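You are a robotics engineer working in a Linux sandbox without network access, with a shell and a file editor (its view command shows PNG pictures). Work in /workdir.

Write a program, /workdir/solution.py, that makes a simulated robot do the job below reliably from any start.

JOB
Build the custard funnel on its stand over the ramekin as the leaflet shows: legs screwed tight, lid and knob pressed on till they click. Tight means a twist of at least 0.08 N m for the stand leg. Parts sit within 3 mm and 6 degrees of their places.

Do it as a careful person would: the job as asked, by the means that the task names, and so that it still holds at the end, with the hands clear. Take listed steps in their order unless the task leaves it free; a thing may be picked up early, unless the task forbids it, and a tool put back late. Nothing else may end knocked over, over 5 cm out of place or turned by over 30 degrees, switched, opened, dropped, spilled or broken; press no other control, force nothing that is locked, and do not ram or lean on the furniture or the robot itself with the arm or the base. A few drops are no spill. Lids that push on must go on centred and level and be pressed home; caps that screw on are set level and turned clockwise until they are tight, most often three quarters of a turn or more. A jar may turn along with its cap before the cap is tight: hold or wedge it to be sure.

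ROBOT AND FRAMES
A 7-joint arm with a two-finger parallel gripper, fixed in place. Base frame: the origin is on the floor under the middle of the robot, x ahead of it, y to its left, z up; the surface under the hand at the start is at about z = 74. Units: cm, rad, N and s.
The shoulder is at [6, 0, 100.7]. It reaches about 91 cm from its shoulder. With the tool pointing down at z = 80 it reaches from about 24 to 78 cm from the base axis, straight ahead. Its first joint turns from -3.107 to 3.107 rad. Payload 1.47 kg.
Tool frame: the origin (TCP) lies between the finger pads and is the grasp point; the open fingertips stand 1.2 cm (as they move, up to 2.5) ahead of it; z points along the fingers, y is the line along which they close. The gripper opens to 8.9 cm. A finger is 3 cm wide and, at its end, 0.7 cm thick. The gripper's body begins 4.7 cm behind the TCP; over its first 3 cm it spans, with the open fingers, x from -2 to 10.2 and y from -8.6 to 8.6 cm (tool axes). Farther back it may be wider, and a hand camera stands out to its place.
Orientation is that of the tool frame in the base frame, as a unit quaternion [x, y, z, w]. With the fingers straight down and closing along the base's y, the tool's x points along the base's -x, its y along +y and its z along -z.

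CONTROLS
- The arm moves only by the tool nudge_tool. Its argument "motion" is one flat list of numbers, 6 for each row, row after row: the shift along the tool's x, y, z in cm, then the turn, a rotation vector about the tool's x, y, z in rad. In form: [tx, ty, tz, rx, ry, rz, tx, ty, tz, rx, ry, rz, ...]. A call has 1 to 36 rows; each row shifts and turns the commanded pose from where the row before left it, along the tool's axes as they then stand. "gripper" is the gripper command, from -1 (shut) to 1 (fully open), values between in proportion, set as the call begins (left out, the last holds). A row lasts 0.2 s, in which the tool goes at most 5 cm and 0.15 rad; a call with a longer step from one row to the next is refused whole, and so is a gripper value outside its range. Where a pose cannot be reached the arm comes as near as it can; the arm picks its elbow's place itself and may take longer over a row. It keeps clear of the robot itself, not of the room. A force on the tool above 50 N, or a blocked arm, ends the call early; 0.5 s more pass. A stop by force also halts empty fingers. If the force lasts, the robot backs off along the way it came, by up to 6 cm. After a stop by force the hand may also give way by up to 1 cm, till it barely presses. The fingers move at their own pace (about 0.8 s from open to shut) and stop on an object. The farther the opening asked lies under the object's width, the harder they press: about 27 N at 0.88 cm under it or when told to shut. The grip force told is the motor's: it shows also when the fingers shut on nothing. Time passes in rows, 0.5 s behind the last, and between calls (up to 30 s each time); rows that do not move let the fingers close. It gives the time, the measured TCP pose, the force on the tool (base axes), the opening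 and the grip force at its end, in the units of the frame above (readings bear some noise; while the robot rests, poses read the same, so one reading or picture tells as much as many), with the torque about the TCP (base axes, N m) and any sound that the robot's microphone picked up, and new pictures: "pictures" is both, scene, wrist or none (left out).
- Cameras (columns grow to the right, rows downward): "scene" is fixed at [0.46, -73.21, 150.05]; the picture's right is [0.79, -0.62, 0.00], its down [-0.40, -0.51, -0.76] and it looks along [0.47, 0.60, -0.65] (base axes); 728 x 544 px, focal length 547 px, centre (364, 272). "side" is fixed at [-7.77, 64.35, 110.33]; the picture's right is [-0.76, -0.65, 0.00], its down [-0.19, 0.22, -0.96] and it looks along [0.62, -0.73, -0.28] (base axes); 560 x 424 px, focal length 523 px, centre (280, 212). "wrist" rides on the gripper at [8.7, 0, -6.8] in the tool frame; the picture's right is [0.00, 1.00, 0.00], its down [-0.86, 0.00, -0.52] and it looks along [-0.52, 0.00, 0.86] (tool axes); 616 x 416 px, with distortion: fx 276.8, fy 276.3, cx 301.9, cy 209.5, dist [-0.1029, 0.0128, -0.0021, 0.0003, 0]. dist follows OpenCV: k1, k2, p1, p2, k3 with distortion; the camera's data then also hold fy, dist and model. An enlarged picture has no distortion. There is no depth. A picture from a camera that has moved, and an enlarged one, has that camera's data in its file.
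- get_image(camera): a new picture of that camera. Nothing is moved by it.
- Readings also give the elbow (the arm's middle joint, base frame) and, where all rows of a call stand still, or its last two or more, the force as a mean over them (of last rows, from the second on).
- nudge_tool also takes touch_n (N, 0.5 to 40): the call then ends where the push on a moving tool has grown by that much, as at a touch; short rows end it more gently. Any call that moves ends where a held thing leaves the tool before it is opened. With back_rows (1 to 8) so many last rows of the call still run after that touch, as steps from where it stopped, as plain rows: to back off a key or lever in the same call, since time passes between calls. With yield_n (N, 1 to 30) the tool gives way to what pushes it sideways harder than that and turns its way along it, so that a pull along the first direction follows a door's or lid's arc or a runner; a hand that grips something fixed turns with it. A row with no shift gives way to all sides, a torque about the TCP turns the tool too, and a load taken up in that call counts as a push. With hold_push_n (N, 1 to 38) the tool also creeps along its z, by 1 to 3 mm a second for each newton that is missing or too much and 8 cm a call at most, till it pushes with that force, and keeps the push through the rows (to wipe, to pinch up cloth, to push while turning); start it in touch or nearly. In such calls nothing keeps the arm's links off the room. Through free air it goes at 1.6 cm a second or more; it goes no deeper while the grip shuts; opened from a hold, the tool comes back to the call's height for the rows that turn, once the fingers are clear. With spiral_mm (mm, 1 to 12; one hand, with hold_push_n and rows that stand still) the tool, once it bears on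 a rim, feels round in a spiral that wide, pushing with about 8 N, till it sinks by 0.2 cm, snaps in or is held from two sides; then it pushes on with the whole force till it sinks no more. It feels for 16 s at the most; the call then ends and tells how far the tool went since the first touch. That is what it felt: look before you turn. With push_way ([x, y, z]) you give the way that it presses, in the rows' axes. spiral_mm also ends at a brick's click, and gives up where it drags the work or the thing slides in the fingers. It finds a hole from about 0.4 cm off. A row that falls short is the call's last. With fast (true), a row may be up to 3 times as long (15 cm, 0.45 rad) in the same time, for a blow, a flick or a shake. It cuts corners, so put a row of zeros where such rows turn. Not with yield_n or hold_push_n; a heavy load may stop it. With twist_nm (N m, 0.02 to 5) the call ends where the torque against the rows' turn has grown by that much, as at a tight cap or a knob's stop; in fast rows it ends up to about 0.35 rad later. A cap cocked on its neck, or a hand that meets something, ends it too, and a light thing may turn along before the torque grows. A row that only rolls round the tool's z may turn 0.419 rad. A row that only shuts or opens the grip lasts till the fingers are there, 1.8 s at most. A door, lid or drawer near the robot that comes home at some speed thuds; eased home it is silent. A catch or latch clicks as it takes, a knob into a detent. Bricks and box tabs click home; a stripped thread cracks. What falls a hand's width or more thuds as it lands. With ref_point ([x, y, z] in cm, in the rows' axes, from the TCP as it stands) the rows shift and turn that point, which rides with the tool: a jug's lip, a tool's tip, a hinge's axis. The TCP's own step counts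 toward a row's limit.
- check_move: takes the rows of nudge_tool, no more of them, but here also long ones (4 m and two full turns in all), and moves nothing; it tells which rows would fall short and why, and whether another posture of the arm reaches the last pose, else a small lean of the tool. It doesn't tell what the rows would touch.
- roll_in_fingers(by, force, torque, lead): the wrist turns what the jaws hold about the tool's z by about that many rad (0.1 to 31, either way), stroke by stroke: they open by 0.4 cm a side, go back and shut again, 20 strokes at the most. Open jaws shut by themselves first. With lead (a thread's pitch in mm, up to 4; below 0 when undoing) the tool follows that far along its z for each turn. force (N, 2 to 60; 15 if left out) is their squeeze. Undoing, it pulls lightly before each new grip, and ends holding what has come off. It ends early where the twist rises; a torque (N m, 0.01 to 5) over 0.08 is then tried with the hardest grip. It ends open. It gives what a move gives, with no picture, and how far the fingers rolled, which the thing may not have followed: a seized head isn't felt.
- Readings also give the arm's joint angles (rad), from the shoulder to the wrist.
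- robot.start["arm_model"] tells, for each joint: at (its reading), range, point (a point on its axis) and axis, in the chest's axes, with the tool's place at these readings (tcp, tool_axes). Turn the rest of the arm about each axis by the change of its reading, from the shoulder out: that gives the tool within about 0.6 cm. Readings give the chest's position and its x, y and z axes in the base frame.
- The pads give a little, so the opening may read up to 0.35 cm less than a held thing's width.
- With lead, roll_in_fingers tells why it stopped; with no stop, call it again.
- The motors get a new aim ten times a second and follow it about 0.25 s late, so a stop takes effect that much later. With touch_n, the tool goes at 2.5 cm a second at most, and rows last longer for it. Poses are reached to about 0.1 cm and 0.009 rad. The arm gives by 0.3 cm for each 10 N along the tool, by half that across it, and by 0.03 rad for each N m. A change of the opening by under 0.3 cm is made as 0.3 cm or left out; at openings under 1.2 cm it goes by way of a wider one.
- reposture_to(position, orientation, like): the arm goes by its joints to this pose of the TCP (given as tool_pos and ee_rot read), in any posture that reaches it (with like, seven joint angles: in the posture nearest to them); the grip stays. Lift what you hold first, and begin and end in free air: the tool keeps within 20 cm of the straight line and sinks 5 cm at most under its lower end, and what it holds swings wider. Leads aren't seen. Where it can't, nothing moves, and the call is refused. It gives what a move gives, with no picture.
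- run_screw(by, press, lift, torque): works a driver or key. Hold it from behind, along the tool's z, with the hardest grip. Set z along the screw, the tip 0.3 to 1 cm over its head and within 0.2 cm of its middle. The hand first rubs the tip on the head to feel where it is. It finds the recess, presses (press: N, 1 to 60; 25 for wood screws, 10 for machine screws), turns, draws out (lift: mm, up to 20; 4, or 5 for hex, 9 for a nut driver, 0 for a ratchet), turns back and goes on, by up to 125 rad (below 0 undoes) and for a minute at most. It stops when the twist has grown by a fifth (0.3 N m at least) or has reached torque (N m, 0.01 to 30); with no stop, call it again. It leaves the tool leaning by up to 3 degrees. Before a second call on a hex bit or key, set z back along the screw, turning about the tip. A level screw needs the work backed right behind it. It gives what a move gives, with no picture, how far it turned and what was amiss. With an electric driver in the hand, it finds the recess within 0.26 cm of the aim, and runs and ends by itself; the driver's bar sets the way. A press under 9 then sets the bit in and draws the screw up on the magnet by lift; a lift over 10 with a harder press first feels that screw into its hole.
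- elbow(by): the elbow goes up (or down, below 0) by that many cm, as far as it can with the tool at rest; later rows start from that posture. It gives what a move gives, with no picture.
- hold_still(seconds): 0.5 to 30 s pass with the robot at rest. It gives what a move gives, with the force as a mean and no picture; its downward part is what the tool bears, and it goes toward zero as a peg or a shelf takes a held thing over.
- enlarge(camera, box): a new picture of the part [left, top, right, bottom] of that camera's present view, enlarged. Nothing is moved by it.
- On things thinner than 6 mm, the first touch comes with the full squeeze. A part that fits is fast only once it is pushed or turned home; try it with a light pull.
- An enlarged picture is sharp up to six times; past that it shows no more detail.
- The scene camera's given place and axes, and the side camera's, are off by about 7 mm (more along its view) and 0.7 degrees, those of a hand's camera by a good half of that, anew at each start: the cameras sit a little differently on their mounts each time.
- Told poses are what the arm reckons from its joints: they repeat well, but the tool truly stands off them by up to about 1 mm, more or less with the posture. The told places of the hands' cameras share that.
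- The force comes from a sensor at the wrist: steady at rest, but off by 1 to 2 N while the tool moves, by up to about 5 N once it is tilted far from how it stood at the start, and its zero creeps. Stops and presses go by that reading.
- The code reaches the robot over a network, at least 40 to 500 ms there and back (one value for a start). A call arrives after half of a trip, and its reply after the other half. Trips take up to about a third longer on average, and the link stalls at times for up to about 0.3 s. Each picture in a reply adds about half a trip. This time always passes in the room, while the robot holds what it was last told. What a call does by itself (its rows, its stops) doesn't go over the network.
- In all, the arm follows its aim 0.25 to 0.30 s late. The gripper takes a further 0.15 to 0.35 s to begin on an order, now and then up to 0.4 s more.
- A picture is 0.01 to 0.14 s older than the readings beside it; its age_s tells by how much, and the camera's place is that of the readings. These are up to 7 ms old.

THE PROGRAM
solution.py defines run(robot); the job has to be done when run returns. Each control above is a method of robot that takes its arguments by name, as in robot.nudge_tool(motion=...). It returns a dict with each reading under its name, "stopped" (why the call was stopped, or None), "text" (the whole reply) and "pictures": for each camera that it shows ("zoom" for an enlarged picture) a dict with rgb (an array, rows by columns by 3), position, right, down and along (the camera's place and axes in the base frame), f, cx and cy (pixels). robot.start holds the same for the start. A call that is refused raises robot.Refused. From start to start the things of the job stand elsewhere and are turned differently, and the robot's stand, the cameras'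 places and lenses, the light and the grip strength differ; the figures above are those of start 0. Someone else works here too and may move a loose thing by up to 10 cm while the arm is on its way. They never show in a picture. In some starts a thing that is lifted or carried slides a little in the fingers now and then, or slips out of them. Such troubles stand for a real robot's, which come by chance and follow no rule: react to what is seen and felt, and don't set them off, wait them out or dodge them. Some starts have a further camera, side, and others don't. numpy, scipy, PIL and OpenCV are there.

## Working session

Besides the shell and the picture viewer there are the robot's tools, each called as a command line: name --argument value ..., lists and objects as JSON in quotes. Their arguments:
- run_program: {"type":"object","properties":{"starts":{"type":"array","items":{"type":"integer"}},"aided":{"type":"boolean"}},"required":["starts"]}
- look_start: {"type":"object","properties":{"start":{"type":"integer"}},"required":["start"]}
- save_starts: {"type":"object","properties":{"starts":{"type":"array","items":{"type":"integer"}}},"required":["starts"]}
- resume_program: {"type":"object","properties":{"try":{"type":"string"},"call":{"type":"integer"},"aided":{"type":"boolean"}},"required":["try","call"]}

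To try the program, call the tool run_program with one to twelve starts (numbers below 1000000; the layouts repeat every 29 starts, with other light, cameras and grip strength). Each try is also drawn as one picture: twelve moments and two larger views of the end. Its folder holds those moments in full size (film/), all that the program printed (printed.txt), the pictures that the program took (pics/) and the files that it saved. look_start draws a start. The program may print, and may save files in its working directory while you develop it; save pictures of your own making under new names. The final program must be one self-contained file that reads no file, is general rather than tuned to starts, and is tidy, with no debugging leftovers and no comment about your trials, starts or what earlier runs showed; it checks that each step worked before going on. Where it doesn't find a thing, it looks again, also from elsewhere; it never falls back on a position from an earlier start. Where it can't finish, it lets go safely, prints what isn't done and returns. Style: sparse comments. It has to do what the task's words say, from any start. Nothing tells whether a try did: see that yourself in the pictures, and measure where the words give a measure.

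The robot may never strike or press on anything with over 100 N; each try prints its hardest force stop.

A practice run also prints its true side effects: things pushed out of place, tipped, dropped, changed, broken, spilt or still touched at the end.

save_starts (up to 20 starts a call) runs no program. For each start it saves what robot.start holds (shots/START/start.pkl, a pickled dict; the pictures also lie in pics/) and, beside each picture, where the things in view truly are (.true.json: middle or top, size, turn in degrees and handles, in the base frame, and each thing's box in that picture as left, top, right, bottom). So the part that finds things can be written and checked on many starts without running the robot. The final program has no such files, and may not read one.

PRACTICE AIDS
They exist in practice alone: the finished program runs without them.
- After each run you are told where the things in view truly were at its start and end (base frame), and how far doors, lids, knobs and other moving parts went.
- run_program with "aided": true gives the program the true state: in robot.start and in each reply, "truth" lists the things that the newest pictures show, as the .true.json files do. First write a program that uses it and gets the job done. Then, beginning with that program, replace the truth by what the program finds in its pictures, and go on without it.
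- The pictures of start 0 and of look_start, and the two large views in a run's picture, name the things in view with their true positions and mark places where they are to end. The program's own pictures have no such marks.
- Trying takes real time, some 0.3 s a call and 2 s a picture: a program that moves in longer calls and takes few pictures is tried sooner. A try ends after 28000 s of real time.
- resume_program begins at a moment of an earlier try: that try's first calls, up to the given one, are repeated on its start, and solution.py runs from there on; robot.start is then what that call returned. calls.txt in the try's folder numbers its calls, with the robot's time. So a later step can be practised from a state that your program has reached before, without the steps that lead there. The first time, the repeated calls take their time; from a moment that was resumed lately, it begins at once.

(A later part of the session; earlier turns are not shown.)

```bash
cd /workdir && cat src/10_geom.py src/20_solids.py src/25_parts.py
```

```text
"""Builds the custard funnel on its stand, guided by the hand camera and the wrist force."""
from collections import namedtuple
from functools import cached_property

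import cv2
import numpy as np
from scipy.spatial.transform import Rotation

PI = np.pi
EX, EY, UP = np.eye(3)
FLIP = np.diag([1., -1., -1.])
SHOULDER = np.array([6., 0., 100.7])
TABLE, BOARD = 74.0, 74.9


# ---------------------------------------------------------------- geometry

def rot(v):
    return cv2.Rodrigues(np.asarray(v, float))[0]


def rotvec(R):
    return Rotation.from_matrix(R).as_rotvec()


def rz(a):
    return rot([0, 0, a])


def wrap(a, period=2 * PI):
    return (a + period / 2) % period - period / 2


def norm(v):
    return np.linalg.norm(v, axis=-1)


def unit(v):
    return v / (norm(v)[..., None] + 1e-12)


def radial(a):
    return np.stack([np.cos(a), np.sin(a), np.zeros_like(a, float)], -1)


def bearing(v):
    return np.arctan2(v[1], v[0])


def azimuth(p):
    return bearing(p - SHOULDER)


def at_height(p, z):
    return np.array([p[0], p[1], z], float)


def swing(a, b):
    """The shortest rotation that takes direction a to direction b."""
    axis = np.cross(a, b)
    return rot(unit(axis) * np.arctan2(norm(axis), np.dot(a, b)))


def attitude(heading, lean=0.):
    """Tool axes with the camera's side toward heading and the fingers leaning that way."""
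    return rz(heading) @ rot([0, -lean, 0]) @ FLIP


class Pose:
    def __init__(self, p=(0, 0, 0), R=np.eye(3)):
        self.p, self.R = np.array(p, float), R

    def __call__(self, points):
        return np.asarray(points, float) @ self.R.T + self.p

    def __matmul__(self, other):
        return Pose(self(other.p), self.R @ other.R)

    @property
    def inv(self):
        return Pose(-self.p @ self.R, self.R.T)

    @property
    def axis(self):
        return self.R[:, 2]

    @property
    def tilt(self):
        return np.arccos(np.clip(self.R[2, 2], -1, 1))

    @property
    def yaw(self):
        return bearing(self.R[:, 0])

    def shifted(self, d):
        return Pose(self.p + d, self.R)

    def turned(self, R, about):
        return Pose(about + R @ (self.p - about), R @ self.R)


# ---------------------------------------------------------------- shapes

class Prism:
    """An upright prism on a convex polygon."""

    def __init__(self, corners, z0, z1, colour='steel'):
        self.corners = np.array([[x, y, 0.] for x, y in corners])
        self.z, self.colour = (z0, z1), colour
        self.step = np.roll(self.corners, -1, 0) - self.corners
        self.normal = unit(np.cross(self.step, UP))

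    def span(self, P, way, margin=0.):
        """Where the rays P + t * way, t from 0 to 1, enter and leave."""
        normals = np.r_[self.normal, [UP, -UP]]
        limits = np.r_[(self.corners * self.normal).sum(1), self.z[1], -self.z[0]] - margin
        rate = way @ normals.T + 1e-9
        t = (limits - P @ normals.T) / rate
        return np.where(rate < 0, t, 0).max(1).clip(0), np.where(rate > 0, t, 1).min(1).clip(None, 1)

    def hides(self, P, eye):
        enter, leave = self.span(P, eye - P, 0.02)
        return enter < leave

    @staticmethod
    def line(p, d, gap):
        n = max(1, int(norm(d) / gap + 0.5))
        return p + (np.arange(n)[:, None] + 0.5) / n * d

    def edges(self, eye, gap):
        z0, z1 = self.z
        front = ((eye - self.corners) * self.normal).sum(1) > 0
        for k, (c, d) in enumerate(zip(self.corners, self.step)):
            for p, way, seen in ((c + z0 * UP, d, front[k] or eye[2] < z0), (c + z1 * UP, d, front[k] or eye[2] > z1),
                                 (c + z0 * UP, (z1 - z0) * UP, front[k] or front[k - 1])):
                if seen:
                    P = self.line(p, way, gap)
                    yield P, np.tile(unit(way), (len(P), 1))

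    def faces(self, gap):
        z0, z1 = self.z
        for c, d, n in zip(self.corners, self.step, self.normal):
            P = (self.line(c, d, gap)[:, None] + self.line(z0 * UP, (z1 - z0) * UP, gap)).reshape(-1, 3)
            yield P, np.tile(n, (len(P), 1))
        low, high = self.corners.min(0), self.corners.max(0)
        P = (self.line(low, (high - low) * EX, gap)[:, None] + self.line(0, (high - low) * EY, gap)).reshape(-1, 3)
        for z, n in ((z0, -UP), (z1, UP)):
            yield P + z * UP, np.tile(n, (len(P), 1))


def box(x0, x1, y0, y1, z0, z1, colour='steel'):
    return Prism([(x0, y0), (x1, y0), (x1, y1), (x0, y1)], z0, z1, colour)


class Lathe:
    """A solid of revolution. Profile rows are (r, z) or, for a corner that shows no edge, (r, z, 0)."""
    CELL = 0.02

    def __init__(self, profile, colour='steel', at=(0, 0, 0)):
        self.rz = np.array([q[:2] for q in profile], float)
        self.sharp = [len(q) == 2 for q in profile]
        self.at, self.colour = np.array(at, float), colour
        self.step = np.roll(self.rz, -1, 0) - self.rz
        self.normal = unit(self.step[:, ::-1] * [1, -1])
        (_, z0), (r, z1) = self.rz.min(0), self.rz.max(0)
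        self.bounds, self.low = box(-r, r, -r, r, z0, z1), np.array([-0.2, z0 - 0.2])
        cells = np.round((self.rz - self.low) / self.CELL).astype(np.int32)
        cells[self.rz[:, 0] == 0, 0] = 0
        grid = cv2.fillPoly(np.zeros(cells.max(0)[::-1] + 10, np.uint8), [cells], 1)
        self.grid = cv2.erode(grid, np.ones((5, 5))).astype(bool)

    def hides(self, P, eye):
        P, way = P - self.at, eye - P
        enter, leave = self.bounds.span(P, way)
        hit = enter < leave
        if hit.any():
            steps = int(((leave - enter) * norm(way))[hit].max() / 0.1) + 2
            Q = P[hit] + np.linspace(enter[hit], leave[hit], steps)[..., None] * way[hit]
            i = ((np.hypot(Q[..., 0], Q[..., 1]) - self.low[0]) / self.CELL + 0.5).astype(int)
            j = ((Q[..., 2] - self.low[1]) / self.CELL + 0.5).astype(int)
            hit[hit] = self.grid[j, np.minimum(i, self.grid.shape[1] - 1)].any(0)
        return hit

    @staticmethod
    def circle(r, gap):
        return radial(np.linspace(0, 2 * PI, max(10, int(2 * PI * r / gap)), endpoint=False))

    def edges(self, eye, gap):
        eye = eye - self.at
        for k, (r, z) in enumerate(self.rz):
            (nr, nz), (dr, dz) = self.normal[k], self.step[k]
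            if r > 0:
                U = self.circle(r, gap)
                before, after = [n[0] * (U @ eye - r) + n[1] * (eye[2] - z) > 0 for n in self.normal[[k - 1, k]]]
                U = U[before | after if self.sharp[k] else before != after]
                yield r * U + z * UP + self.at, U[:, [1, 0, 2]] * [-1, 1, 0]
            if nr > 0.05:
                c = (r - nz * (eye[2] - z) / nr) / (norm(eye[:2]) + 1e-9)
                n = int(np.hypot(dr, dz) / gap + 0.5)
                if abs(c) < 1 and n:
                    s = (np.arange(n)[:, None] + 0.5) / n
                    for u in radial(bearing(eye) + np.arccos(c) * np.array([-1, 1])):
                        yield (r + s * dr) * u + (z + s * dz) * UP + self.at, np.tile(unit(dr * u + dz * UP), (n, 1))

    def faces(self, gap):
        for q, d, n in zip(self.rz, self.step, self.normal):
            count = int(norm(d) / gap + 0.7)
            for s in (np.arange(count) + 0.5) / max(count, 1):
                r, z = q + s * d
                if r > 0:
                    U = self.circle(r, gap)
                    yield r * U + z * UP + self.at, n[0] * U + n[1] * UP


def cylinder(r, z0, z1, colour='steel'):
    return Lathe([(0, z0), (r, z0), (r, z1), (0, z1)], colour)


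class Coil:
    """A wire helix; it hides nothing."""
    colour = 'steel'

    def __init__(self, radius, wire, height, turns):
        self.radius, self.wire, self.height, self.turns = radius, wire, height, turns

    def hides(self, P, eye):
        return np.zeros(len(P), bool)

    def curve(self, gap):
        s = np.linspace(0, 1, int(2 * PI * self.radius * self.turns / gap))
        a, rise = 2 * PI * self.turns * s, self.height - 2 * self.wire
        P = self.radius * radial(a) + (self.wire + rise * s)[:, None] * UP
        return P, unit(2 * PI * self.turns * self.radius * radial(a + PI / 2) + rise * UP)

    def edges(self, eye, gap):
        P, T = self.curve(2 * gap)
        for side in (-1, 1):
            yield P + side * self.wire * unit(np.cross(T, eye - P)), T

    def faces(self, gap):
        P, _ = self.curve(gap)
        yield P, unit(P * [1, 1, 0])


class Shape:
    """Solids in one frame; a part's origin lies at the bottom of its axis as it is fitted."""

    def __init__(self, *solids, gap=0.4):
        self.solids, self.gap = solids, gap

    @cached_property
    def clouds(self):
        eyes = np.array([[1e3, 1, 1e3], [-1e3, -1, -1e3]])
        return [np.concatenate([P for eye in eyes for P, _ in s.edges(eye, 1.5 * self.gap)] +
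                               [P for P, _ in s.faces(2 * self.gap)]) for s in self.solids]

    @cached_property
    def cloud(self):
        return np.concatenate(self.clouds)

    @cached_property
    def middle(self):
        return UP * (self.cloud[:, 2].min() + self.cloud[:, 2].max()) / 2

    @cached_property
    def size(self):
        return np.ptp(self.cloud, axis=0).max()


class Thing:
    """A shape at a pose."""

    def __init__(self, shape, pose):
        self.shape, self.pose = shape, pose

    @property
    def cloud(self):
        return self.pose(self.shape.cloud)

    @property
    def middle(self):
        return self.pose(self.shape.middle)

    def moved(self, motion):
        return Thing(self.shape, motion @ self.pose)

    def hides(self, P, eye):
        back = self.pose.inv
        P, eye = back(P), back(eye)
        return np.any([s.hides(P, eye) for s in self.shape.solids], 0)

    def outline(self, eye, gap):
        """Points and tangents of the edges that face that eye."""
        found = [e for s in self.shape.solids for e in s.edges(self.pose.inv(eye), gap)]
        P, T = map(np.concatenate, zip(*found))
        seen = ~self.hides(self.pose(P), eye)
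        return self.pose(P[seen]), T[seen] @ self.pose.R.T

    def skin(self, eye, gap):
        """Points and colours of the faces that this eye sees."""
        found = [(P, N, np.full(len(P), COLOURS.index(s.colour))) for s in self.shape.solids for P, N in s.faces(gap)]
        P, N, colour = map(np.concatenate, zip(*found))
        front = (unit(self.pose.inv(eye) - P) * N).sum(1) > 0.25
        P, colour = self.pose(P[front]), colour[front]
        seen = ~self.hides(P, eye)
        return P[seen], colour[seen]


# ---------------------------------------------------------------- the parts

COLOURS = ['steel', 'speck', 'blue', 'orange', 'red', 'brass', 'white', 'black']
THIRDS = 2 * PI / 3 * np.arange(3)
LEG_SPOTS = 6.62 * radial(THIRDS)
HEXAGON = (0.808 * radial(PI / 6 + PI / 3 * np.arange(6)))[:, :2]

SHAPES = {
    'foot': Shape(
        Lathe([(0, 0), (8, 0), (8, 1.1), (7.9, 1.2, 0), (4.68, 1.2), (4.68, 1.7), (4.37, 1.7), (4.25, 1.6), (4.25, 1.2),
               (0, 1.2)], 'blue'),
        *[Lathe([(0.42, 1.2), (0.95, 1.2), (0.95, 2.2), (0.57, 2.2), (0.42, 2.08)], 'brass', at) for at in LEG_SPOTS]),
    'ramekin': Shape(
        Lathe([(0, 0), (4.07, 0), (4.3, 4.2, 0), (4.4, 4.4, 0), (4.4, 4.68, 0), (4.28, 4.8), (4.13, 4.8, 0), (4.03, 4.7),
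               (3.78, 0.5), (0, 0.5)], 'orange')),
    'leg': Shape(
        Lathe([(0, 0), (0.3, 0), (0.4, 0.1, 0), (0.4, 0.8, 0), (0, 0.8)]),
        Prism(HEXAGON, 0.8, 14),
        Lathe([(0, 14), (0.3, 14), (0.3, 15.15, 0), (0.16, 15.4), (0, 15.4)])),
    'ring': Shape(
        Lathe([(4.6, 0), (5.85, 0), (5.85, 0.8), (4.72, 0.8), (4.6, 0.68)], 'blue'),
        *[Lathe([(0.36, 0.1), (0.5, 0), (1.15, 0), (1.15, 0.8), (0.52, 0.8), (0.36, 0.64)], 'blue', at)
          for at in LEG_SPOTS]),
    'funnel': Shape(
        Lathe([(0.3, 0, 0), (0.6, 0), (0.6, 0.8, 0), (4.48, 7.45, 0), (4.48, 9.2), (5.2, 9.2), (5.2, 9.5), (4.48, 9.5),
               (4.48, 11.2), (4.3, 11.2), (4.3, 7.45), (0.3, 1, 0)])),
    'plunger': Shape(
        Lathe([(0, 0), (0.2, 0), (0.2, 1.2, 0), (0.9, 2.4, 0), (0.9, 2.9, 0), (0.35, 3.6), (0, 3.6)], 'red'),
        Lathe([(0, 3.6), (0.3, 3.6), (0.3, 6.55), (0.7, 6.55), (0.7, 6.9), (0.3, 6.9), (0.3, 14.7, 0), (0.18, 14.9),
               (0, 14.9)])),
    'strainer': Shape(
        Lathe([(1.2, 0), (4.12, 0), (4.12, 0.98), (3.82, 0.98), (3.82, 0.28), (1.5, 0.28), (1.5, 3.52), (1.2, 3.52)],
              'white')),
    'spring': Shape(Coil(0.54, 0.06, 3.2, 8)),
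    'collar': Shape(
        Lathe([(0.36, 0), (0.9, 0), (0.9, 0.75, 0), (0.85, 0.8), (0.49, 0.8), (0.36, 0.68)], 'brass')),
    'lid': Shape(
        Lathe([(0.35, 0.7), (4.55, 0.7), (4.55, 0), (4.87, 0), (4.87, 0.95), (1.31, 0.95), (1.31, 2.4), (0.35, 2.4)], 'blue')),
    'bar': Shape(box(-3.8, 3.8, -0.88, 0.88, 0, 1, 'black')),
    'knob': Shape(
        Lathe([(0, 0), (0.88, 0), (0.88, 1.1), (1.33, 1.8, 0), (1.2, 2.62, 0), (0.75, 2.98, 0), (0, 3)], 'red')),
}
SPECK = Shape(cylinder(0.6, 0, 3.2, 'speck'))
LEAFLET = Shape(box(-0.05, 0.05, -21, 21, 0.6, 30.8, 'white'), gap=0.8)
TRAY = Shape(box(-16, 16, -15, 15, 0, BOARD - TABLE))
HOLDERS = {'leg': Shape(cylinder(1.25, 0, 2.9)), 'plunger': Shape(cylinder(1.4, 0, 2.2)),
           'funnel': Shape(cylinder(3.9, -0.3, 4.4))}
STAND_TRAY = {'leg 1': (11.5, -0.5, 1), 'leg 2': (11.5, 5.5, 1), 'leg 3': (11.5, 11.5, 1), 'ring': (-3.5, 6.5, 1.9),
              'funnel': (4, -8.8, 1.2)}
VALVE_TRAY = {'plunger': (11.5, 11, 1), 'collar': (11.5, -2, 1.7), 'bar': (3, 0, 1.7)}
STEPS = ['ramekin', 'leg 1', 'leg 2', 'leg 3', 'ring', 'funnel', 'plunger', 'strainer', 'spring', 'collar', 'lid', 'bar',
         'knob']

# seat, entry: heights over the foot's underside, when home and when just clear of what it goes onto.
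# slack: how far over its seat a light push may end. drop: how far over it the part may be let go.
# period: the turn after which it looks the same (0 if round). lying: its tilt when it has fallen over.
Kind = namedtuple('Kind', 'seat entry slack drop period lying')
KINDS = {'foot': Kind(0, 0, 0, 0, 2 * PI / 3, None),
         'ramekin': Kind(1.2, 2.7, 0.3, 0, 0, None),
         'leg': Kind(1.4, 3.0, 0.7, 0, PI / 3, PI / 2),
         'ring': Kind(15.4, 17.6, 0.4, 0, 2 * PI / 3, None),
         'funnel': Kind(7.0, 10.6, 0.35, 0, 0, 1.0),
         'plunger': Kind(7.2, 10.5, 0.4, 0, 0, 1.62),
         'strainer': Kind(14.2, 22.9, 0.4, 1.0, 0, None),
         'spring': Kind(14.1, 22.9, 0.4, 6.0, 0, PI / 2),
         'collar': Kind(17.3, 22.9, 0.4, 3.6, 0, None),
         'lid': Kind(17.5, 22.4, 0.55, 0.4, 0, None),
         'bar': Kind(19.9, 22.9, 0.35, 0.4, PI, None),
         'knob': Kind(20.9, 22.9, 0.5, 0.6, 0, 1.35)}

# The pads meet the part at (radius, height) and reach up to depth past there, but not below floor.
Grip = namedtuple('Grip', 'radius height depth floor width opening')
GRIPS = {'ramekin': Grip(3.98, 4.3, 2.9, 1.0, 0.55, 3.0),
         'leg': Grip(0, 12.5, 1.5, 0, 1.4, 3.2),
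         'ring': Grip(6.06, 0.4, 0.8, -1, 3.2, 5.2),
         'funnel': Grip(4.26, 10.7, 1.05, 9.63, 0.5, 2.6),
         'plunger': Grip(0, 13.6, 1.5, 0, 0.6, 3.0),
         'strainer': Grip(0, 2.7, 1.1, 1.1, 3.0, 4.8),
         'spring': Grip(0, 2.2, 0.7, -2, 1.2, 3.0),
         'collar': Grip(0, 0.4, 0.55, -2, 1.75, 3.4),
         'lid': Grip(0, 1.8, 0.7, 1.1, 2.6, 4.4),
         'bar': Grip(0, 0.5, 0.42, 0.08, 1.8, 3.6),
         'knob': Grip(0, 1.9, 0.9, -2, 2.6, 4.4)}


def kind_of(name):
    return name.split()[0]


def stance(shape, level, tilt=0., yaw=0.):
    """The pose of a shape that rests on this level with its middle over the origin."""
    R = rz(yaw) @ rot([0, tilt, 0])
    return Pose(at_height(-R @ shape.middle, level - (shape.cloud @ R[2]).min()), R)


def stances(kind, levels, step, fallen=False):
    shape, period, lying = SHAPES[kind], KINDS[kind].period, KINDS[kind].lying

    def turns(span, lever):
        return np.linspace(0, span, int(span * lever / (1.6 * step)) + 1, endpoint=False)

    found = [stance(shape, level, 0, a) for level in levels for a in turns(period, norm(shape.cloud[:, :2]).max())]
    if fallen and lying:
        span = PI if kind == 'spring' else 2 * PI
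        found += [stance(shape, level, lying, a) for level in (TABLE, BOARD) for a in turns(span, shape.size / 2)]
    return found


def fingertip(width):
    """How far the fingertips stand ahead of the TCP."""
    return np.sqrt(5.5 ** 2 - (width / 2 - 0.85) ** 2) - 2.96


def hand_boxes(width):
    """The hand as rows of (x0, x1, y0, y1, z0, z1) in the tool frame; fingers first."""
    y, z = width / 2, fingertip(width)
    finger = [(-1.5, 1.5, y, y + 0.7, z - 5.5, z), (-1.5, 1.5, y, y + 1.25, z - 5.5, z - 1.7),
              (-1.5, 1.5, y + 0.4, y + 2.6, -6, z - 4), (-1.5, 1.5, y + 0.4, y / 2 + 5.5, -9, z - 6)]
    mirrored = [(x0, x1, -y1, -y0, z0, z1) for x0, x1, y0, y1, z0, z1 in finger]
    body = [(-2, 2, -4, 4, -9, -4.7), (-4.5, 4.5, -5.5, 5.5, -26, -8), (-8, 0, -3, 3, -14, -7.5),
            (5.5, 10.8, -3, 3, -14, -4.9)]
    return np.array(finger + mirrored + body)
```

```bash
cd /workdir && cat src/30_vision.py src/35_search.py src/40_arm.py
```

```text
# ---------------------------------------------------------------- pictures

def sample(image, uv, how=cv2.INTER_LINEAR):
    uv = uv.astype(np.float32)
    return cv2.remap(image, uv[..., 0], uv[..., 1], how)


class Shot:
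    """One picture with its camera; `fix` corrects the told place of the camera."""

    def __init__(self, picture, fix=Pose(), covers=()):
        self.rgb = picture['rgb']
        u, _, vt = np.linalg.svd(np.column_stack([picture[k] for k in ('right', 'down', 'along')]))
        self.told = Pose(picture['position'], u @ vt)
        self.camera = self.told @ fix
        self.f = np.array([picture['f'], picture.get('fy', picture['f'])])
        self.centre = np.array([picture['cx'], picture['cy']]) - 0.5
        self.dist = picture.get('dist')
        self.size = np.array(self.rgb.shape[1::-1])
        self.covers, self.widened = list(covers), {}

    def project(self, P, camera=None):
        q = (camera or self.camera).inv(P)
        x = q[..., :2] / np.maximum(q[..., 2:], 0.5)
        if self.dist is not None:
            k1, k2, p1, p2 = self.dist[:4]
            a, b = np.moveaxis(np.clip(x, -2, 2), -1, 0)
            r = a * a + b * b
            x = x * (1 + k1 * r + k2 * r * r)[..., None] + np.stack(
                [2 * p1 * a * b + p2 * (r + 2 * a * a), p1 * (r + 2 * b * b) + 2 * p2 * a * b], -1)
        return x * self.f + self.centre

    def shows(self, uv, margin=3):
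        return ((uv > margin) & (uv < self.size - 1 - margin)).all(-1)

    def scale(self, p):
        """Pixels per cm at that point."""
        return self.f[0] / norm(p - self.camera.p)

    def across(self, P, T):
        t = unit(self.project(P + 0.02 * T) - self.project(P - 0.02 * T))
        return t[..., ::-1] * [1, -1]

    def clear(self, P, covers=()):
        """Which points are in the picture and behind nothing."""
        seen = self.shows(self.project(P))
        for thing in (*self.covers, *covers):
            if seen.any():
                seen[seen] = ~thing.hides(P[seen], self.camera.p)
        return seen

    def outline(self, things, covers=()):
        """Visible edge points of these things, their tangents, and which share of all they are."""
        found = []
        for thing in things:
            scale = self.scale(thing.middle)
            P, T = thing.outline(self.camera.p, max(min(thing.shape.size, 300 / scale) / 60, 2.5 / scale))
            found.append((P, T, self.clear(P, [t for t in (*things, *covers) if t is not thing])))
        P, T, seen = map(np.concatenate, zip(*found))
        return P[seen], T[seen], seen.mean()

    def free_of(self, things):
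        """A mask of the pixels that show none of these things."""
        free = np.ones(self.rgb.shape[:2], np.uint8)
        for thing in (*self.covers, *things):
            for P in thing.shape.clouds:
                hull = cv2.convexHull(np.clip(self.project(thing.pose(P)), -2000, 2000).astype(np.int32))
                cv2.polylines(cv2.fillConvexPoly(free, hull, 0), [hull], True, 0, 3)
        return cv2.rectangle(free, (0, 0), tuple(int(v) - 1 for v in self.size), 0, 3)

    @cached_property
    def edges(self):
        """Thin edges as vectors of length 0 to 1 at twice the angle of their normal."""
        image = cv2.GaussianBlur(np.log(self.rgb + np.float32(15)), (0, 0), 1.0)
        grey = image.mean(2, keepdims=True)
        image = grey + 1.5 * (image - grey)
        gx, gy = (cv2.Sobel(image, -1, dx, 1 - dx, scale=1 / 8) for dx in (1, 0))
        double = np.dstack([(gx * gx - gy * gy).sum(2), 2 * (gx * gy).sum(2)])
        power, angle = norm(double), np.arctan2(double[..., 1], double[..., 0]) / 2
        uv, n = np.dstack(np.indices(power.shape)[::-1]), np.dstack([np.cos(angle), np.sin(angle)])
        crest = (power >= sample(power, uv + n)) & (power >= sample(power, uv - n))
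        faint = max(4e-4, 12 * np.quantile(power, 0.3)) + 0.1 * cv2.dilate(power, np.ones((7, 7)))
        return double * (crest * power / (power ** 2 + faint ** 2))[..., None]

    @cached_property
    def colours(self):
        r, g, b = np.moveaxis(cv2.GaussianBlur(self.rgb + np.float32(4), (0, 0), 0.7), -1, 0)
        total = r + g + b

        def over(x, level, width):
            return np.clip((x - level) / width + 0.5, 0, 1)

        warm, yellow, cool = np.log(r / g), np.log(g / b), np.log(b / r)
        around = cv2.medianBlur(np.uint8(np.clip(100 * cool + 128, 0, 255)), min(int(self.f[0] / 10), 254) | 1)
        maps = dict(steel=np.zeros_like(r),
                    speck=over(cool - (around - 128.) / 100, 0.2, 0.3) * over(-cool, -0.3, 0.2),
                    blue=over(cool, 0.3, 0.3),
                    orange=over(warm, 0.62, 0.2) * over(yellow, 0.35, 0.2),
                    red=over(warm, 0.72, 0.2) * over(-yellow, -0.3, 0.2),
                    brass=over(yellow, 0.62, 0.2) * over(-warm, -0.55, 0.2),
                    white=over(-np.abs(cool - 0.05), -0.3, 0.15) * over(total / np.median(total), 0.7, 0.3),
                    black=over(-total / np.median(total), -0.45, 0.3))
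        return np.array([maps[c] for c in COLOURS], np.float32)

    def edge_along(self, uv, n, offsets):
        """How strong an edge with normal n lies at these offsets across each point."""
        e = sample(self.edges, uv[:, None] + offsets[:, None] * n[:, None])
        aligned = e[..., 0] * (n[:, :1] ** 2 - n[:, 1:] ** 2) + e[..., 1] * 2 * n[:, :1] * n[:, 1:]
        return np.maximum(0, 4 * aligned - 3 * norm(e))

    def edges_near(self, radius):
        """For each of eight directions, how much more of an edge lies within that radius than for the others."""
        if radius not in self.widened:
            a = np.arange(8) * PI / 4
            maps = np.maximum(0, 3 * self.edges @ np.array([np.cos(a), np.sin(a)], np.float32)
                              - 2 * norm(self.edges)[..., None])
            disc = cv2.getStructuringElement(cv2.MORPH_ELLIPSE, (2 * radius + 1,) * 2)
            maps = np.array([cv2.blur(cv2.dilate(m, disc), (radius | 1,) * 2) for m in np.moveaxis(maps, -1, 0).copy()])
            self.widened[radius] = (maps - 0.7 * maps.mean(0)).astype(np.float16)
        return self.widened[radius]

    def pixels(self, P):
        return np.moveaxis(np.clip(self.project(P) + 0.5, 0, self.size - 1).astype(int), -1, 0)[::-1]


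def rate(things, shots, covers=()):
    """Which share of the visible outline lies on edges, in the worst of the shots."""
    shares = []
    for shot in shots:
        P, T, _ = shot.outline(things, covers)
        if len(P) >= 15:
            width = max(1.5, 0.05 * shot.scale(P.mean(0)))
            found = shot.edge_along(shot.project(P), shot.across(P, T), np.linspace(-width, width, 9)).max(1)
            shares.append(found.sum() / (len(P) + 10))
    return min(shares, default=0)


def fit(things, shots, spread, reach, frame=None, covers=(), mount=None):
    """The motion that draws the things' outline onto the edges of the shots.

    spread: how far they may be off, as shifts and turns in `frame` (else about the first one's middle).
    reach: how far off the edges may lie at first. mount: the like of spread for the camera's own place."""
    frame = frame or Pose(things[0].middle)
    spread = np.r_[spread, mount or []]
    x, free = np.zeros(len(spread)), np.flatnonzero(spread)

    def state(x):
        return frame @ Pose(x[:3], rot(x[3:6])) @ frame.inv, Pose(x[6:9], rot(x[9:])) if mount else Pose()

    for k, sigma in enumerate(np.geomspace(reach, min(reach, 0.03), 12)):
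        motion, fix = state(x)
        if k % 4 == 0:
            outlines = [shot.outline([t.moved(motion) for t in things], covers) for shot in shots]
            outlines = [(motion.inv(P), T @ motion.R, share) for P, T, share in outlines]
        nudged = [state(x + 1e-4 * np.eye(len(x))[i]) for i in free]
        H, g = np.diag(spread[free] ** -2.), -x[free] / spread[free] ** 2
        for shot, (P, T, share) in zip(shots, outlines):
            if len(P) < 8:
                continue
            scale = shot.scale(P.mean(0))
            width = max(1.0, sigma * scale)
            uv, n = shot.project(motion(P), shot.camera @ fix), shot.across(motion(P), T @ motion.R.T)
            offsets = 0.7 * np.arange(-int(4 * width), int(4 * width) + 1)
            w = shot.edge_along(uv, n, offsets) * np.exp(-0.5 * (offsets / width) ** 2)
            miss = w @ offsets / (w.sum(1) + 1e-6)
            trust = w.sum(1) / (w.sum(1) + 0.5) * 30 * share ** 0.5 / len(P) / ((0.02 * scale) ** 2 + (0.4 * width) ** 2)
            J = np.array([((shot.project(m(P), shot.camera @ f) - uv) * n).sum(1) / 1e-4 for m, f in nudged])
            H, g = H + J * trust @ J.T, g + J * trust @ miss
        x[free] += np.linalg.solve(H, g)
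    return state(x) if mount else state(x)[0]


def thinned(count, *arrays):
    pick = np.linspace(0, len(arrays[0]) - 1, min(count, len(arrays[0]))).astype(int)
    return [a[pick] for a in arrays]


def grid(radius, step):
    line = step * np.arange(-int(radius / step), int(radius / step) + 1)
    return np.array([(x, y, 0) for x in line for y in line])


def match(thing, views, shifts, step):
    """How well the thing agrees with the views at each of these shifts, to within about a step."""
    total, weight = 0, 0.4
    for shot, free in views:
        gap = thing.shape.size / 12
        P, T = thinned(70, *thing.outline(shot.camera.p, gap / 2.5))
        n = shot.across(P, T)
        layer = np.round(np.arctan2(n[:, 1], n[:, 0]) / PI * 8).astype(int) % 8
        radius = int(np.clip(0.6 * step * shot.scale(thing.middle) + 0.5, 1, 25))
        v, u = shot.pixels(P + shifts[:, None])
        total = total + (shot.edges_near(radius)[layer, v, u] * free[v, u]).mean(1, dtype=float)
        weight = weight + free[v, u].mean(1)
        P, colour = thing.skin(shot.camera.p, gap)
        if colour.any():
            P, colour = thinned(30, P[colour > 0], colour[colour > 0])
            v, u = shot.pixels(P + shifts[:, None])
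            total = total + 0.5 * (shot.colours[colour, v, u] * free[v, u]).mean(1)
    return total / weight


def has_colour(thing, views, radius):
    colour = COLOURS.index(thing.shape.solids[0].colour)
    P = thing.pose.p + grid(radius, 0.5) + min(thing.shape.middle[2], 3) * UP
    found = [(shot.colours[colour] * free)[tuple(shot.pixels(P))] for shot, free in views]
    return not colour or np.sort(np.sum(found, 0))[-3] > 0.3 * min(2, len(views))


def scan(shape, poses, shots, centre, radius, step, known=(), allowed=None):
    """Likely places of the shape round a centre, as (score, thing), the best first."""
    half, apart = min(radius, max(4, 4 * step)), np.clip(shape.size / 3, 1.5, 3)
    shifts, found = grid(half + step / 2, step), []
    views = [(shot, shot.free_of(known)) for shot in shots]
    for tile in at_height(centre, 0) + grid(radius + 0.99 * half, 2 * half):
        near = shifts if allowed is None else shifts[allowed(tile + shifts)]
        things = [Thing(shape, pose.shifted(tile)) for pose in poses]
        facing = [v for v in views if v[0].shows(v[0].project(things[0].middle), -half * v[0].scale(things[0].middle))]
        if norm((tile - centre)[:2]) > radius + half / 2 or not len(near) or not facing:
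            continue
        if radius <= half or has_colour(things[0], facing, half):
            scores = np.array([match(thing, facing, near, step) for thing in things])
            for _ in range(3):
                i, j = np.unravel_index(scores.argmax(), scores.shape)
                found.append((scores[i, j], things[i].moved(Pose(near[j]))))
                scores[:, norm(near - near[j]) < apart] = -1
    best = []
    for score, thing in sorted(found, key=lambda f: -f[0]):
        if score > 0 and all(norm(thing.middle - t.middle) > apart for _, t in best):
            best.append((score, thing))
    return best


# ---------------------------------------------------------------- the arm

class Trouble(Exception):
    """A step went otherwise than planned."""


def polar(pose):
    """A tool pose as radius, azimuth, height, heading from the azimuth, and swing off the vertical."""
    tip = swing(-UP, pose.axis)
    a, heading = azimuth(pose.p), bearing((tip.T @ pose.R)[:, 0])
    return np.r_[norm((pose.p - SHOULDER)[:2]), a, pose.p[2], wrap(heading - a), rotvec(tip) @ rz(a)]


def from_polar(q):
    return Pose(at_height(SHOULDER + q[0] * radial(q[1]), q[2]), rz(q[1]) @ rot(q[4:]) @ attitude(q[3]))


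def lean_of(pose):
    return PI - pose.tilt


def wrist_of(pose):
    flange = pose.p - 24.7 * pose.axis
    inward = SHOULDER + 15 * UP - flange
    return flange + 7.6 * unit(inward - inward @ pose.axis * pose.axis) - SHOULDER


def reachable(pose, heading=2.5):
    wrist = wrist_of(pose)
    return norm(wrist) < 63.3 and norm(wrist[:2]) > 12.5 + 8 * norm(pose.axis[:2]) and abs(polar(pose)[3]) < heading


def within_reach(pose):
    while norm(wrist_of(pose)) > 63.5:
        pose = pose.shifted(-0.3 * radial(azimuth(pose.p)))
    return pose


def steps_along(curve, stride=4.0):
    """Poses along curve(0..1) that lie at most a row apart, with a soft start and end."""
    poses = [curve(s) for s in np.linspace(0, 1, 17)]
    rows = max(max(norm(b.p - a.p) / stride, norm(rotvec(a.R.T @ b.R)) / 0.13) for a, b in zip(poses, poses[1:]))
    n = int(16 * rows) + 1
    marks = np.arange(1, n + 1) if n < 3 else np.r_[0.4, np.arange(1, n), n - 0.4, n]
    return [curve(s) for s in marks / n]


def straight(a, b, stride=4.0):
    w = rotvec(a.R.T @ b.R)
    return steps_along(lambda s: Pose(a.p + s * (b.p - a.p), a.R @ rot(s * w)), stride)


def gap_to(boxes, tool, cloud):
    """The least distance between the boxes of the hand and these points."""
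    q = tool.inv(cloud[norm(cloud - tool.p) < 30])[:, None]
    return np.maximum(boxes[:, 0::2] - q, q - boxes[:, 1::2]).max(2).min(initial=9)


class Arm:
    def __init__(self, robot):
        self.robot, self.fix, self.clicks = robot, Pose(), 0
        self.read(robot.start)
        self.lens = Shot(robot.get_image(camera='wrist')['pictures']['wrist'])
        self.mount = self.tool.inv @ self.lens.told

    def read(self, reply):
        self.tool = Pose(reply['tool_pos'], Rotation.from_quat(reply['ee_rot']).as_matrix())
        self.width, self.roll = reply['width'], reply['joint angles'][6]
        self.force, self.torque = np.array(reply['wrist_force']), np.array(reply['ft_torque'])
        self.stopped = reply.get('stopped')
        self.clicks += any(line.startswith('heard') and ('snap' in line or 'click' in line)
                           for line in reply.get('text', '').splitlines())

    def rows(self, rows, **options):
        """True if nothing stopped them."""
        self.read(self.robot.nudge_tool(motion=np.ravel(rows).astype(float).tolist(), **options))
        return not self.stopped

    def follow(self, poses, width=None, **options):
        if width is not None:
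            options['gripper'] = float(np.clip(width / 4.45 - 1, -1, 1))
        while poses:
            path = [self.tool]
            while poses and len(path) <= 36:
                a, b = path[-1], poses[0]
                if norm(b.p - a.p) > 4.9 or norm(rotvec(a.R.T @ b.R)) > 0.148:
                    poses = straight(a, b) + poses[1:]
                path, poses = path + poses[:1], poses[1:]
            if not self.rows([np.r_[a.inv(b.p), rotvec(a.R.T @ b.R)] for a, b in zip(path, path[1:])], **options):
                return False
        return True

    def line(self, pose, stride=4.0, **options):
        return self.follow(straight(self.tool, pose, stride), **options)

    def rise(self, by, **options):
        return self.line(within_reach(self.tool.shifted(by * UP)), **options)

    def grip(self, width):
        self.follow([self.tool], width)

    def spin(self, by):
        n = int(abs(by) / 0.4) + 1
        return self.rows([[0, 0, 0, 0, 0, by / n]] * n)

    def swing_between(self, start, goal):
        """The way round the shoulder, which keeps the wrist off its stops."""
        a, b = polar(start), polar(goal)
        a[3] = wrap(a[3] + self.roll) - self.roll
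        return steps_along(lambda s: from_polar(a + s * (b - a)))

    def fingers(self):
        boxes = hand_boxes(self.width)[:9] + 0.05 * np.array([-1, 1] * 3)
        return Thing(Shape(*[box(*b) for b in boxes], gap=0.8), self.tool)

    def shoot(self, things=(), margin=0.5):
        """A picture of the hand camera, enlarged on these things if there are any."""
        size, frame = self.lens.size, None
        if things:
            P = np.concatenate([t.cloud + d for t in things for d in margin * np.r_[np.eye(3), -np.eye(3)]])
            uv = np.clip(self.lens.project(P, self.tool @ self.mount @ self.fix), 0, size)
            half = size * np.clip((np.ptp(uv, axis=0) / size).max() / 2, 1 / 12, 0.5)
            centre = np.clip((uv.min(0) + uv.max(0)) / 2, half, size - half)
            frame = np.r_[centre - half, centre + half].round().astype(int).tolist()
        if frame and frame[2] - frame[0] < 0.85 * size[0]:
            picture = self.robot.enlarge(camera='wrist', box=frame)['pictures']['zoom']
        else:
            picture = self.robot.get_image(camera='wrist')['pictures']['wrist']
        return Shot(picture, self.fix, [self.fingers()])
```

```bash
cd /workdir && cat src/50_bench.py src/55_find.py
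```

```text
# ---------------------------------------------------------------- what is where, and the ways between

PLANAR = np.array([1, 1, 0, 0, 0, 0.15])


class Bench:
    def __init__(self, robot):
        self.robot, self.arm = robot, Arm(robot)
        self.leaflet, self.trays, self.holders = None, [], {}
        self.loose, self.stand = {}, {}
        self.held = None

    @property
    def foot(self):
        return self.stand['foot']

    def parts(self, but=None):
        return [t for name, t in {**self.loose, **self.stand}.items() if name != but]

    def obstacles(self, but=None):
        return [t for t in (*self.parts(but), *self.holders.values(), *self.trays, self.leaflet) if t]

    def covers(self, thing):
        """What may hide this thing."""
        return [t for t in (*self.parts(), *self.holders.values())
                if t is not thing and norm((t.middle - thing.middle)[:2]) < 14]

    def shoot(self, things=(), margin=0.5):
        shot = self.arm.shoot(things, margin)
        if self.held:
            shot.covers.append(self.held.moved(self.arm.tool))
        return shot

    def boxes(self, width=None):
        boxes = hand_boxes(self.arm.width if width is None else width)
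        if self.held:
            boxes = np.r_[boxes, [np.c_[self.held.cloud.min(0), self.held.cloud.max(0)].ravel()]]
        return boxes

    def hang(self, tool):
        """How far the hand and what it holds reach below the TCP."""
        boxes = self.boxes()
        corners = np.minimum(boxes[:, 0::2] * tool.R[2], boxes[:, 1::2] * tool.R[2])
        return -corners.sum(1).min()

    def is_clear(self, poses, margin, things=None):
        cloud = np.concatenate([np.zeros((0, 3))] + [t.cloud for t in (self.obstacles() if things is None else things)])
        boxes = self.boxes()
        return all(gap_to(boxes, pose, cloud) > margin for pose in poses)

    def travel(self, goal, width=None):
        """Goes to a pose: straight if that is near and free, else over everything."""
        arm, here = self.arm, self.arm.tool
        path = straight(here, goal)
        near = norm((goal.p - here.p)[:2]) < 20 and abs(polar(goal)[3] - polar(here)[3]) < 1.2
        if not (near and self.is_clear(path[:-1], 1.2)):
            top = max([t.cloud[:, 2].max() for t in self.parts()] + [90.5 if len(self.stand) < 7 else 0])
            for extra in (2, 6, 10, 14):
                a, b = (Pose(at_height(q.p, max(q.p[2], top + extra + self.hang(q))), q.R) for q in (here, goal))
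                over = [within_reach(q) for q in arm.swing_between(a, b)]
                if self.is_clear(over, 1.8):
                    break
            path = (straight(here, a) if a.p[2] > here.p[2] else []) + over + (straight(b, goal) if b.p[2] > goal.p[2] else [])
        if not arm.follow([within_reach(q) for q in path], width):
            raise Trouble(f'the way was cut short: {arm.stopped}')

    def viewpoints(self, thing, R, margin=2., slant=0.38):
        """Poses with these tool axes that show a thing from the left and from the right."""
        for side in sorted((-slant, slant), key=lambda s: s * R[:, 1] @ (self.arm.tool.p - thing.middle)):
            for distance in np.arange(max(15, 1.1 * thing.shape.size + 2.5 * margin + 5), 60, 1.5):
                pose = within_reach(Pose(thing.middle - R @ (self.arm.mount.p + distance * unit(
                    np.array([-0.3, side, 1]))), R))
                if pose.p[2] - self.hang(pose) > 80.5 and self.is_clear([pose], 2.5):
                    break
            yield pose

    def look_at(self, things, R, margin=2., slant=0.38):
        shots = []
        for pose in self.viewpoints(things[0], R, margin, slant):
            self.travel(pose, 8.9)
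            shots.append(self.shoot(things, margin))
        return shots

    def sweep(self, middle, offsets=(-0.62, -0.2, 0.2, 0.62), radius=47):
        """Wide pictures from high over the table."""
        shots = []
        for a in sorted(middle + np.array(offsets), reverse=bool(azimuth(self.arm.tool.p) > middle)):
            self.travel(Pose(at_height(SHOULDER + radius * radial(a), 109), attitude(a, 0.45)))
            shots.append(self.shoot())
        return shots

    def on_table(self, P):
        distance = norm((P - SHOULDER)[:, :2])
        if self.leaflet is None:
            return distance > 22
        q = self.leaflet.pose.inv(P + TABLE * UP)
        return (distance > 19) & (distance < 90) & ((q[:, 0] < 0) | (abs(q[:, 1]) > 21))

    def levels(self, name):
        spot = {**STAND_TRAY, **VALVE_TRAY}.get(name)
        return [TABLE] if name == 'foot' else [BOARD, TABLE] + ([TABLE + spot[2]] if spot else [])

    def candidates(self, name, shots, centre, radius, fallen=False):
        """Rough places of a part in wide pictures."""
        kind = kind_of(name)
        shape = SPECK if kind == 'spring' else SHAPES[kind]
        step = 0.3 if kind in ('leg', 'plunger') else np.clip(shape.size / 16, 0.3, 1)
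        poses = stances(kind, self.levels(name), 1.5 * step, fallen)
        found = scan(shape, poses, shots, centre, radius, step, self.parts(name), self.on_table)
        return [(score, Thing(SHAPES[kind], thing.pose)) for score, thing in found]

    # ---- the first look round

    def spot_foot(self):
        arm = self.arm
        arm.line(within_reach(Pose(at_height(arm.tool.p, 109), arm.tool.R)))
        for look in (lambda: [Shot(self.robot.get_image(camera='scene')['pictures']['scene'])],
                     lambda: self.sweep(azimuth(arm.tool.p), (-0.3, 0.3)),
                     lambda: self.sweep(azimuth(arm.tool.p) / 2, (-0.5, 0, 0.5), 42)):
            for score, foot in self.candidates('foot', look(), SHOULDER, 70)[:1]:
                if score > 0.48:
                    return foot
        raise Trouble('the foot is not to be seen')

    def calibrate(self):
        """Finds how the hand camera truly sits, from views all round the foot."""
        arm, shots = self.arm, []
        for heading, z, x, y in ((0, 102, -4, 9), (0, 94, 0, -8), (2.1, 94, -5, 0), (2.1, 102, 3, -9),
                                 (-2.1, 102, -5, -6), (-2.1, 94, 2, 7)):
            R = attitude(azimuth(self.foot.middle) + heading)
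            pose = within_reach(Pose(at_height(self.foot.middle, z) + R @ [x, y, 0], R))
            while not self.is_clear([pose], 2.5):
                pose = within_reach(pose.shifted(2 * UP))
            self.travel(pose)
            shots.append(arm.shoot([self.foot], 1.2))
        for reach in (0.9, 0.15):
            motion, fix = fit([self.foot], shots, 2 * PLANAR, reach, mount=[0.5] * 3 + [0.01] * 3)
            self.stand['foot'], arm.fix = self.foot.moved(motion), arm.fix @ fix
            for shot in shots:
                shot.camera = shot.told @ arm.fix
        return rate([self.foot], shots) > 0.35

    def find_leaflet(self, shots):
        a = azimuth(self.foot.middle)
        poses = [Pose(TABLE * UP, rz(a + d) @ rot([0, 0.533, 0])) for d in np.arange(-0.9, 0.91, 0.1)]
        for score, leaflet in scan(LEAFLET, poses, shots, self.foot.middle + 20 * radial(a), 20, 1.5)[:1]:
            if score > 0.5:
                self.leaflet = leaflet.moved(fit([leaflet], shots, 2 * PLANAR, 1.5))

    def find_trays(self, shots):
        """The two boards, and from them the parts that stand in holders."""
        ahead = self.leaflet.pose.yaw if self.leaflet else azimuth(self.foot.middle)
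        poses = [Pose(TABLE * UP, rz(ahead + d)) for d in np.arange(-0.42, 0.43, 0.07)]
        for side in (-1, 1):
            centre = self.foot.middle + 28 * side * radial(ahead + PI / 2)
            for score, tray in scan(TRAY, poses, shots, centre, 14, 1.0, [self.foot])[:1]:
                if score > 0.2:
                    self.trays.append(tray.moved(fit([tray], shots, PLANAR, 0.8)))
        for score, ring in self.candidates('ring', shots, self.foot.middle, 42)[:1]:
            for tray in self.trays:
                spots = STAND_TRAY if norm(tray.middle - ring.middle) < 22 else VALVE_TRAY
                for name, spot in spots.items():
                    kind = kind_of(name)
                    pose = tray.pose @ Pose(spot, rz(0 if kind == 'ring' else PI / 2))
                    self.loose[name] = Thing(SHAPES[kind], pose)
                    if kind in HOLDERS:
                        self.holders[name] = Thing(HOLDERS[kind], pose)

    def survey(self):
        for attempt in range(3):
            self.stand['foot'] = self.spot_foot()
            shots = self.sweep(azimuth(self.foot.middle))
            for score, foot in self.candidates('foot', shots, self.foot.middle, 12)[:1]:
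                self.stand['foot'] = foot.moved(fit([foot], shots, PLANAR, 0.7))
            self.find_leaflet(shots)
            if self.calibrate():
                break
            self.arm.fix = Pose()
        else:
            raise Trouble('the hand camera could not be set by the foot')
        for shot in shots:
            shot.camera = shot.told @ self.arm.fix
        self.find_trays(shots)
        for name in ('lid', 'ramekin', 'strainer', 'knob', 'spring'):
            centre, radius = (self.loose['bar'], 26) if name == 'spring' and 'bar' in self.loose else (self.foot, 55)
            for score, thing in self.candidates(name, shots, centre.middle, radius, fallen=True)[:1]:
                self.loose[name] = thing


# ---------------------------------------------------------------- finding things exactly

LOOSELY = np.array([0.6, 0.6, 0.2, 0.1, 0.1, 0.2])
SURE = 0.24


def settle(thing, shots, spread, reach, covers=(), frame=None):
    """The thing fitted to the shots, as (rating, thing)."""
    thing = thing.moved(fit([thing], shots, spread, reach, frame, covers))
    return rate([thing], shots, covers), thing


def best_of(found):
    return max(found, key=lambda f: f[0], default=(0, None))


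class Finder(Bench):
    def facing(self, thing, turn=0.):
        a = azimuth(thing.middle)
        for lean in np.arange(0, 0.95, 0.15):
            R = rz(a) @ rot([0, -lean, 0]) @ attitude(turn)
            if reachable(Pose(thing.middle + R @ [-4, 0, -8 - 0.7 * thing.shape.size], R)):
                break
        return R

    def look_around(self, p):
        """Two wide pictures of the place."""
        region = Thing(Shape(box(-9, 9, -9, 9, 0, 4)), Pose(p))
        shots = []
        for pose in self.viewpoints(region, self.facing(region)):
            self.travel(pose)
            shots.append(self.shoot())
        return shots

    def examine(self, name, guess, turn=0.):
        """The part as a close look shows it near the guess, or None."""
        kind = kind_of(name)
        self.loose[name] = guess
        shots, covers = self.look_at([guess], self.facing(guess, turn)), self.covers(guess)
        step = 0.12 if kind == 'spring' else np.clip(guess.shape.size / 30, 0.15, 0.25)
        poses = stances(kind, self.levels(name), 2 * step, fallen=True)
        found = scan(guess.shape, poses, shots, guess.middle, 2.2, step, covers)
        rating, thing = best_of(settle(t, shots, LOOSELY, reach, covers)
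                                for t, reach in [(guess, 0.5)] + [(t, 0.25) for _, t in found[:2]])
        rating, thing = settle(thing, shots, LOOSELY, 0.15, covers)
        if thing.pose.tilt < 0.045:
            thing = Thing(thing.shape, thing.pose.turned(swing(thing.pose.axis, UP), thing.middle))
        return thing if rating > SURE else None

    def guesses(self, name):
        """Where a part may be: where it was, near there, anywhere."""
        last = self.loose.get(name)
        if last:
            yield last, 0
            self.loose.pop(name)
            shots = self.look_around(at_height(last.middle, BOARD))
            for _, thing in self.candidates(name, shots, last.middle, 14, fallen=True)[:2]:
                yield thing, 0.9
        for radius, turn in ((47, -0.9), (36, 0)):
            self.loose.pop(name, None)
            shots = self.sweep(azimuth(self.foot.middle), radius=radius)
            self.find_stand(shots)
            for _, thing in self.candidates(name, shots, self.foot.middle, 55, fallen=True)[:3]:
                yield thing, turn

    def locate(self, name):
        for guess, turn in self.guesses(name):
            thing = self.examine(name, guess, turn)
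            if thing:
                self.loose[name] = thing
                return thing
        self.loose.pop(name, None)
        raise Trouble('it is not to be seen')

    # ---- the stand

    @property
    def anchor(self):
        """The part of the stand that is best seen from above."""
        return 'ring' if 'ring' in self.stand else 'foot'

    def shift_stand(self, motion):
        self.stand = {name: thing.moved(motion) for name, thing in self.stand.items()}

    def track_stand(self, shots, reach=0.3):
        """Follows a small shift of the stand; False if it is not there."""
        anchor = self.stand[self.anchor]
        covers = self.covers(anchor)
        motion = fit([anchor], shots, reach * PLANAR, reach, covers=covers)
        covers = [t.moved(motion) if t in self.stand.values() else t for t in covers]
        if rate([anchor.moved(motion)], shots, covers) < SURE:
            return False
        self.shift_stand(motion)
        return True

    def find_stand(self, shots):
        """Finds the stand anew in wide pictures."""
        if self.track_stand(shots):
            return True
        anchor, before = self.stand[self.anchor], self.stand
        poses = stances(self.anchor, [anchor.pose.p[2]], 1.0)
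        for _, thing in scan(anchor.shape, poses, shots, anchor.middle, 16, 0.7)[:2]:
            thing = thing.moved(fit([thing], shots, PLANAR, 0.6))
            motions = [thing.pose @ Pose(R=rz(a)) @ anchor.pose.inv for a in THIRDS]
            self.shift_stand(max(motions, key=lambda m: rate([t.moved(m) for t in before.values()], shots)
                                 - 0.01 * abs(m.yaw)))
            if self.track_stand(shots):
                return True
            self.stand = before
        return False

    def search_stand(self):
        anchor = self.stand[self.anchor]
        if not (self.find_stand(self.look_around(anchor.middle)) or self.find_stand(self.sweep(azimuth(anchor.middle)))):
            raise Trouble('the stand is not to be seen')
```

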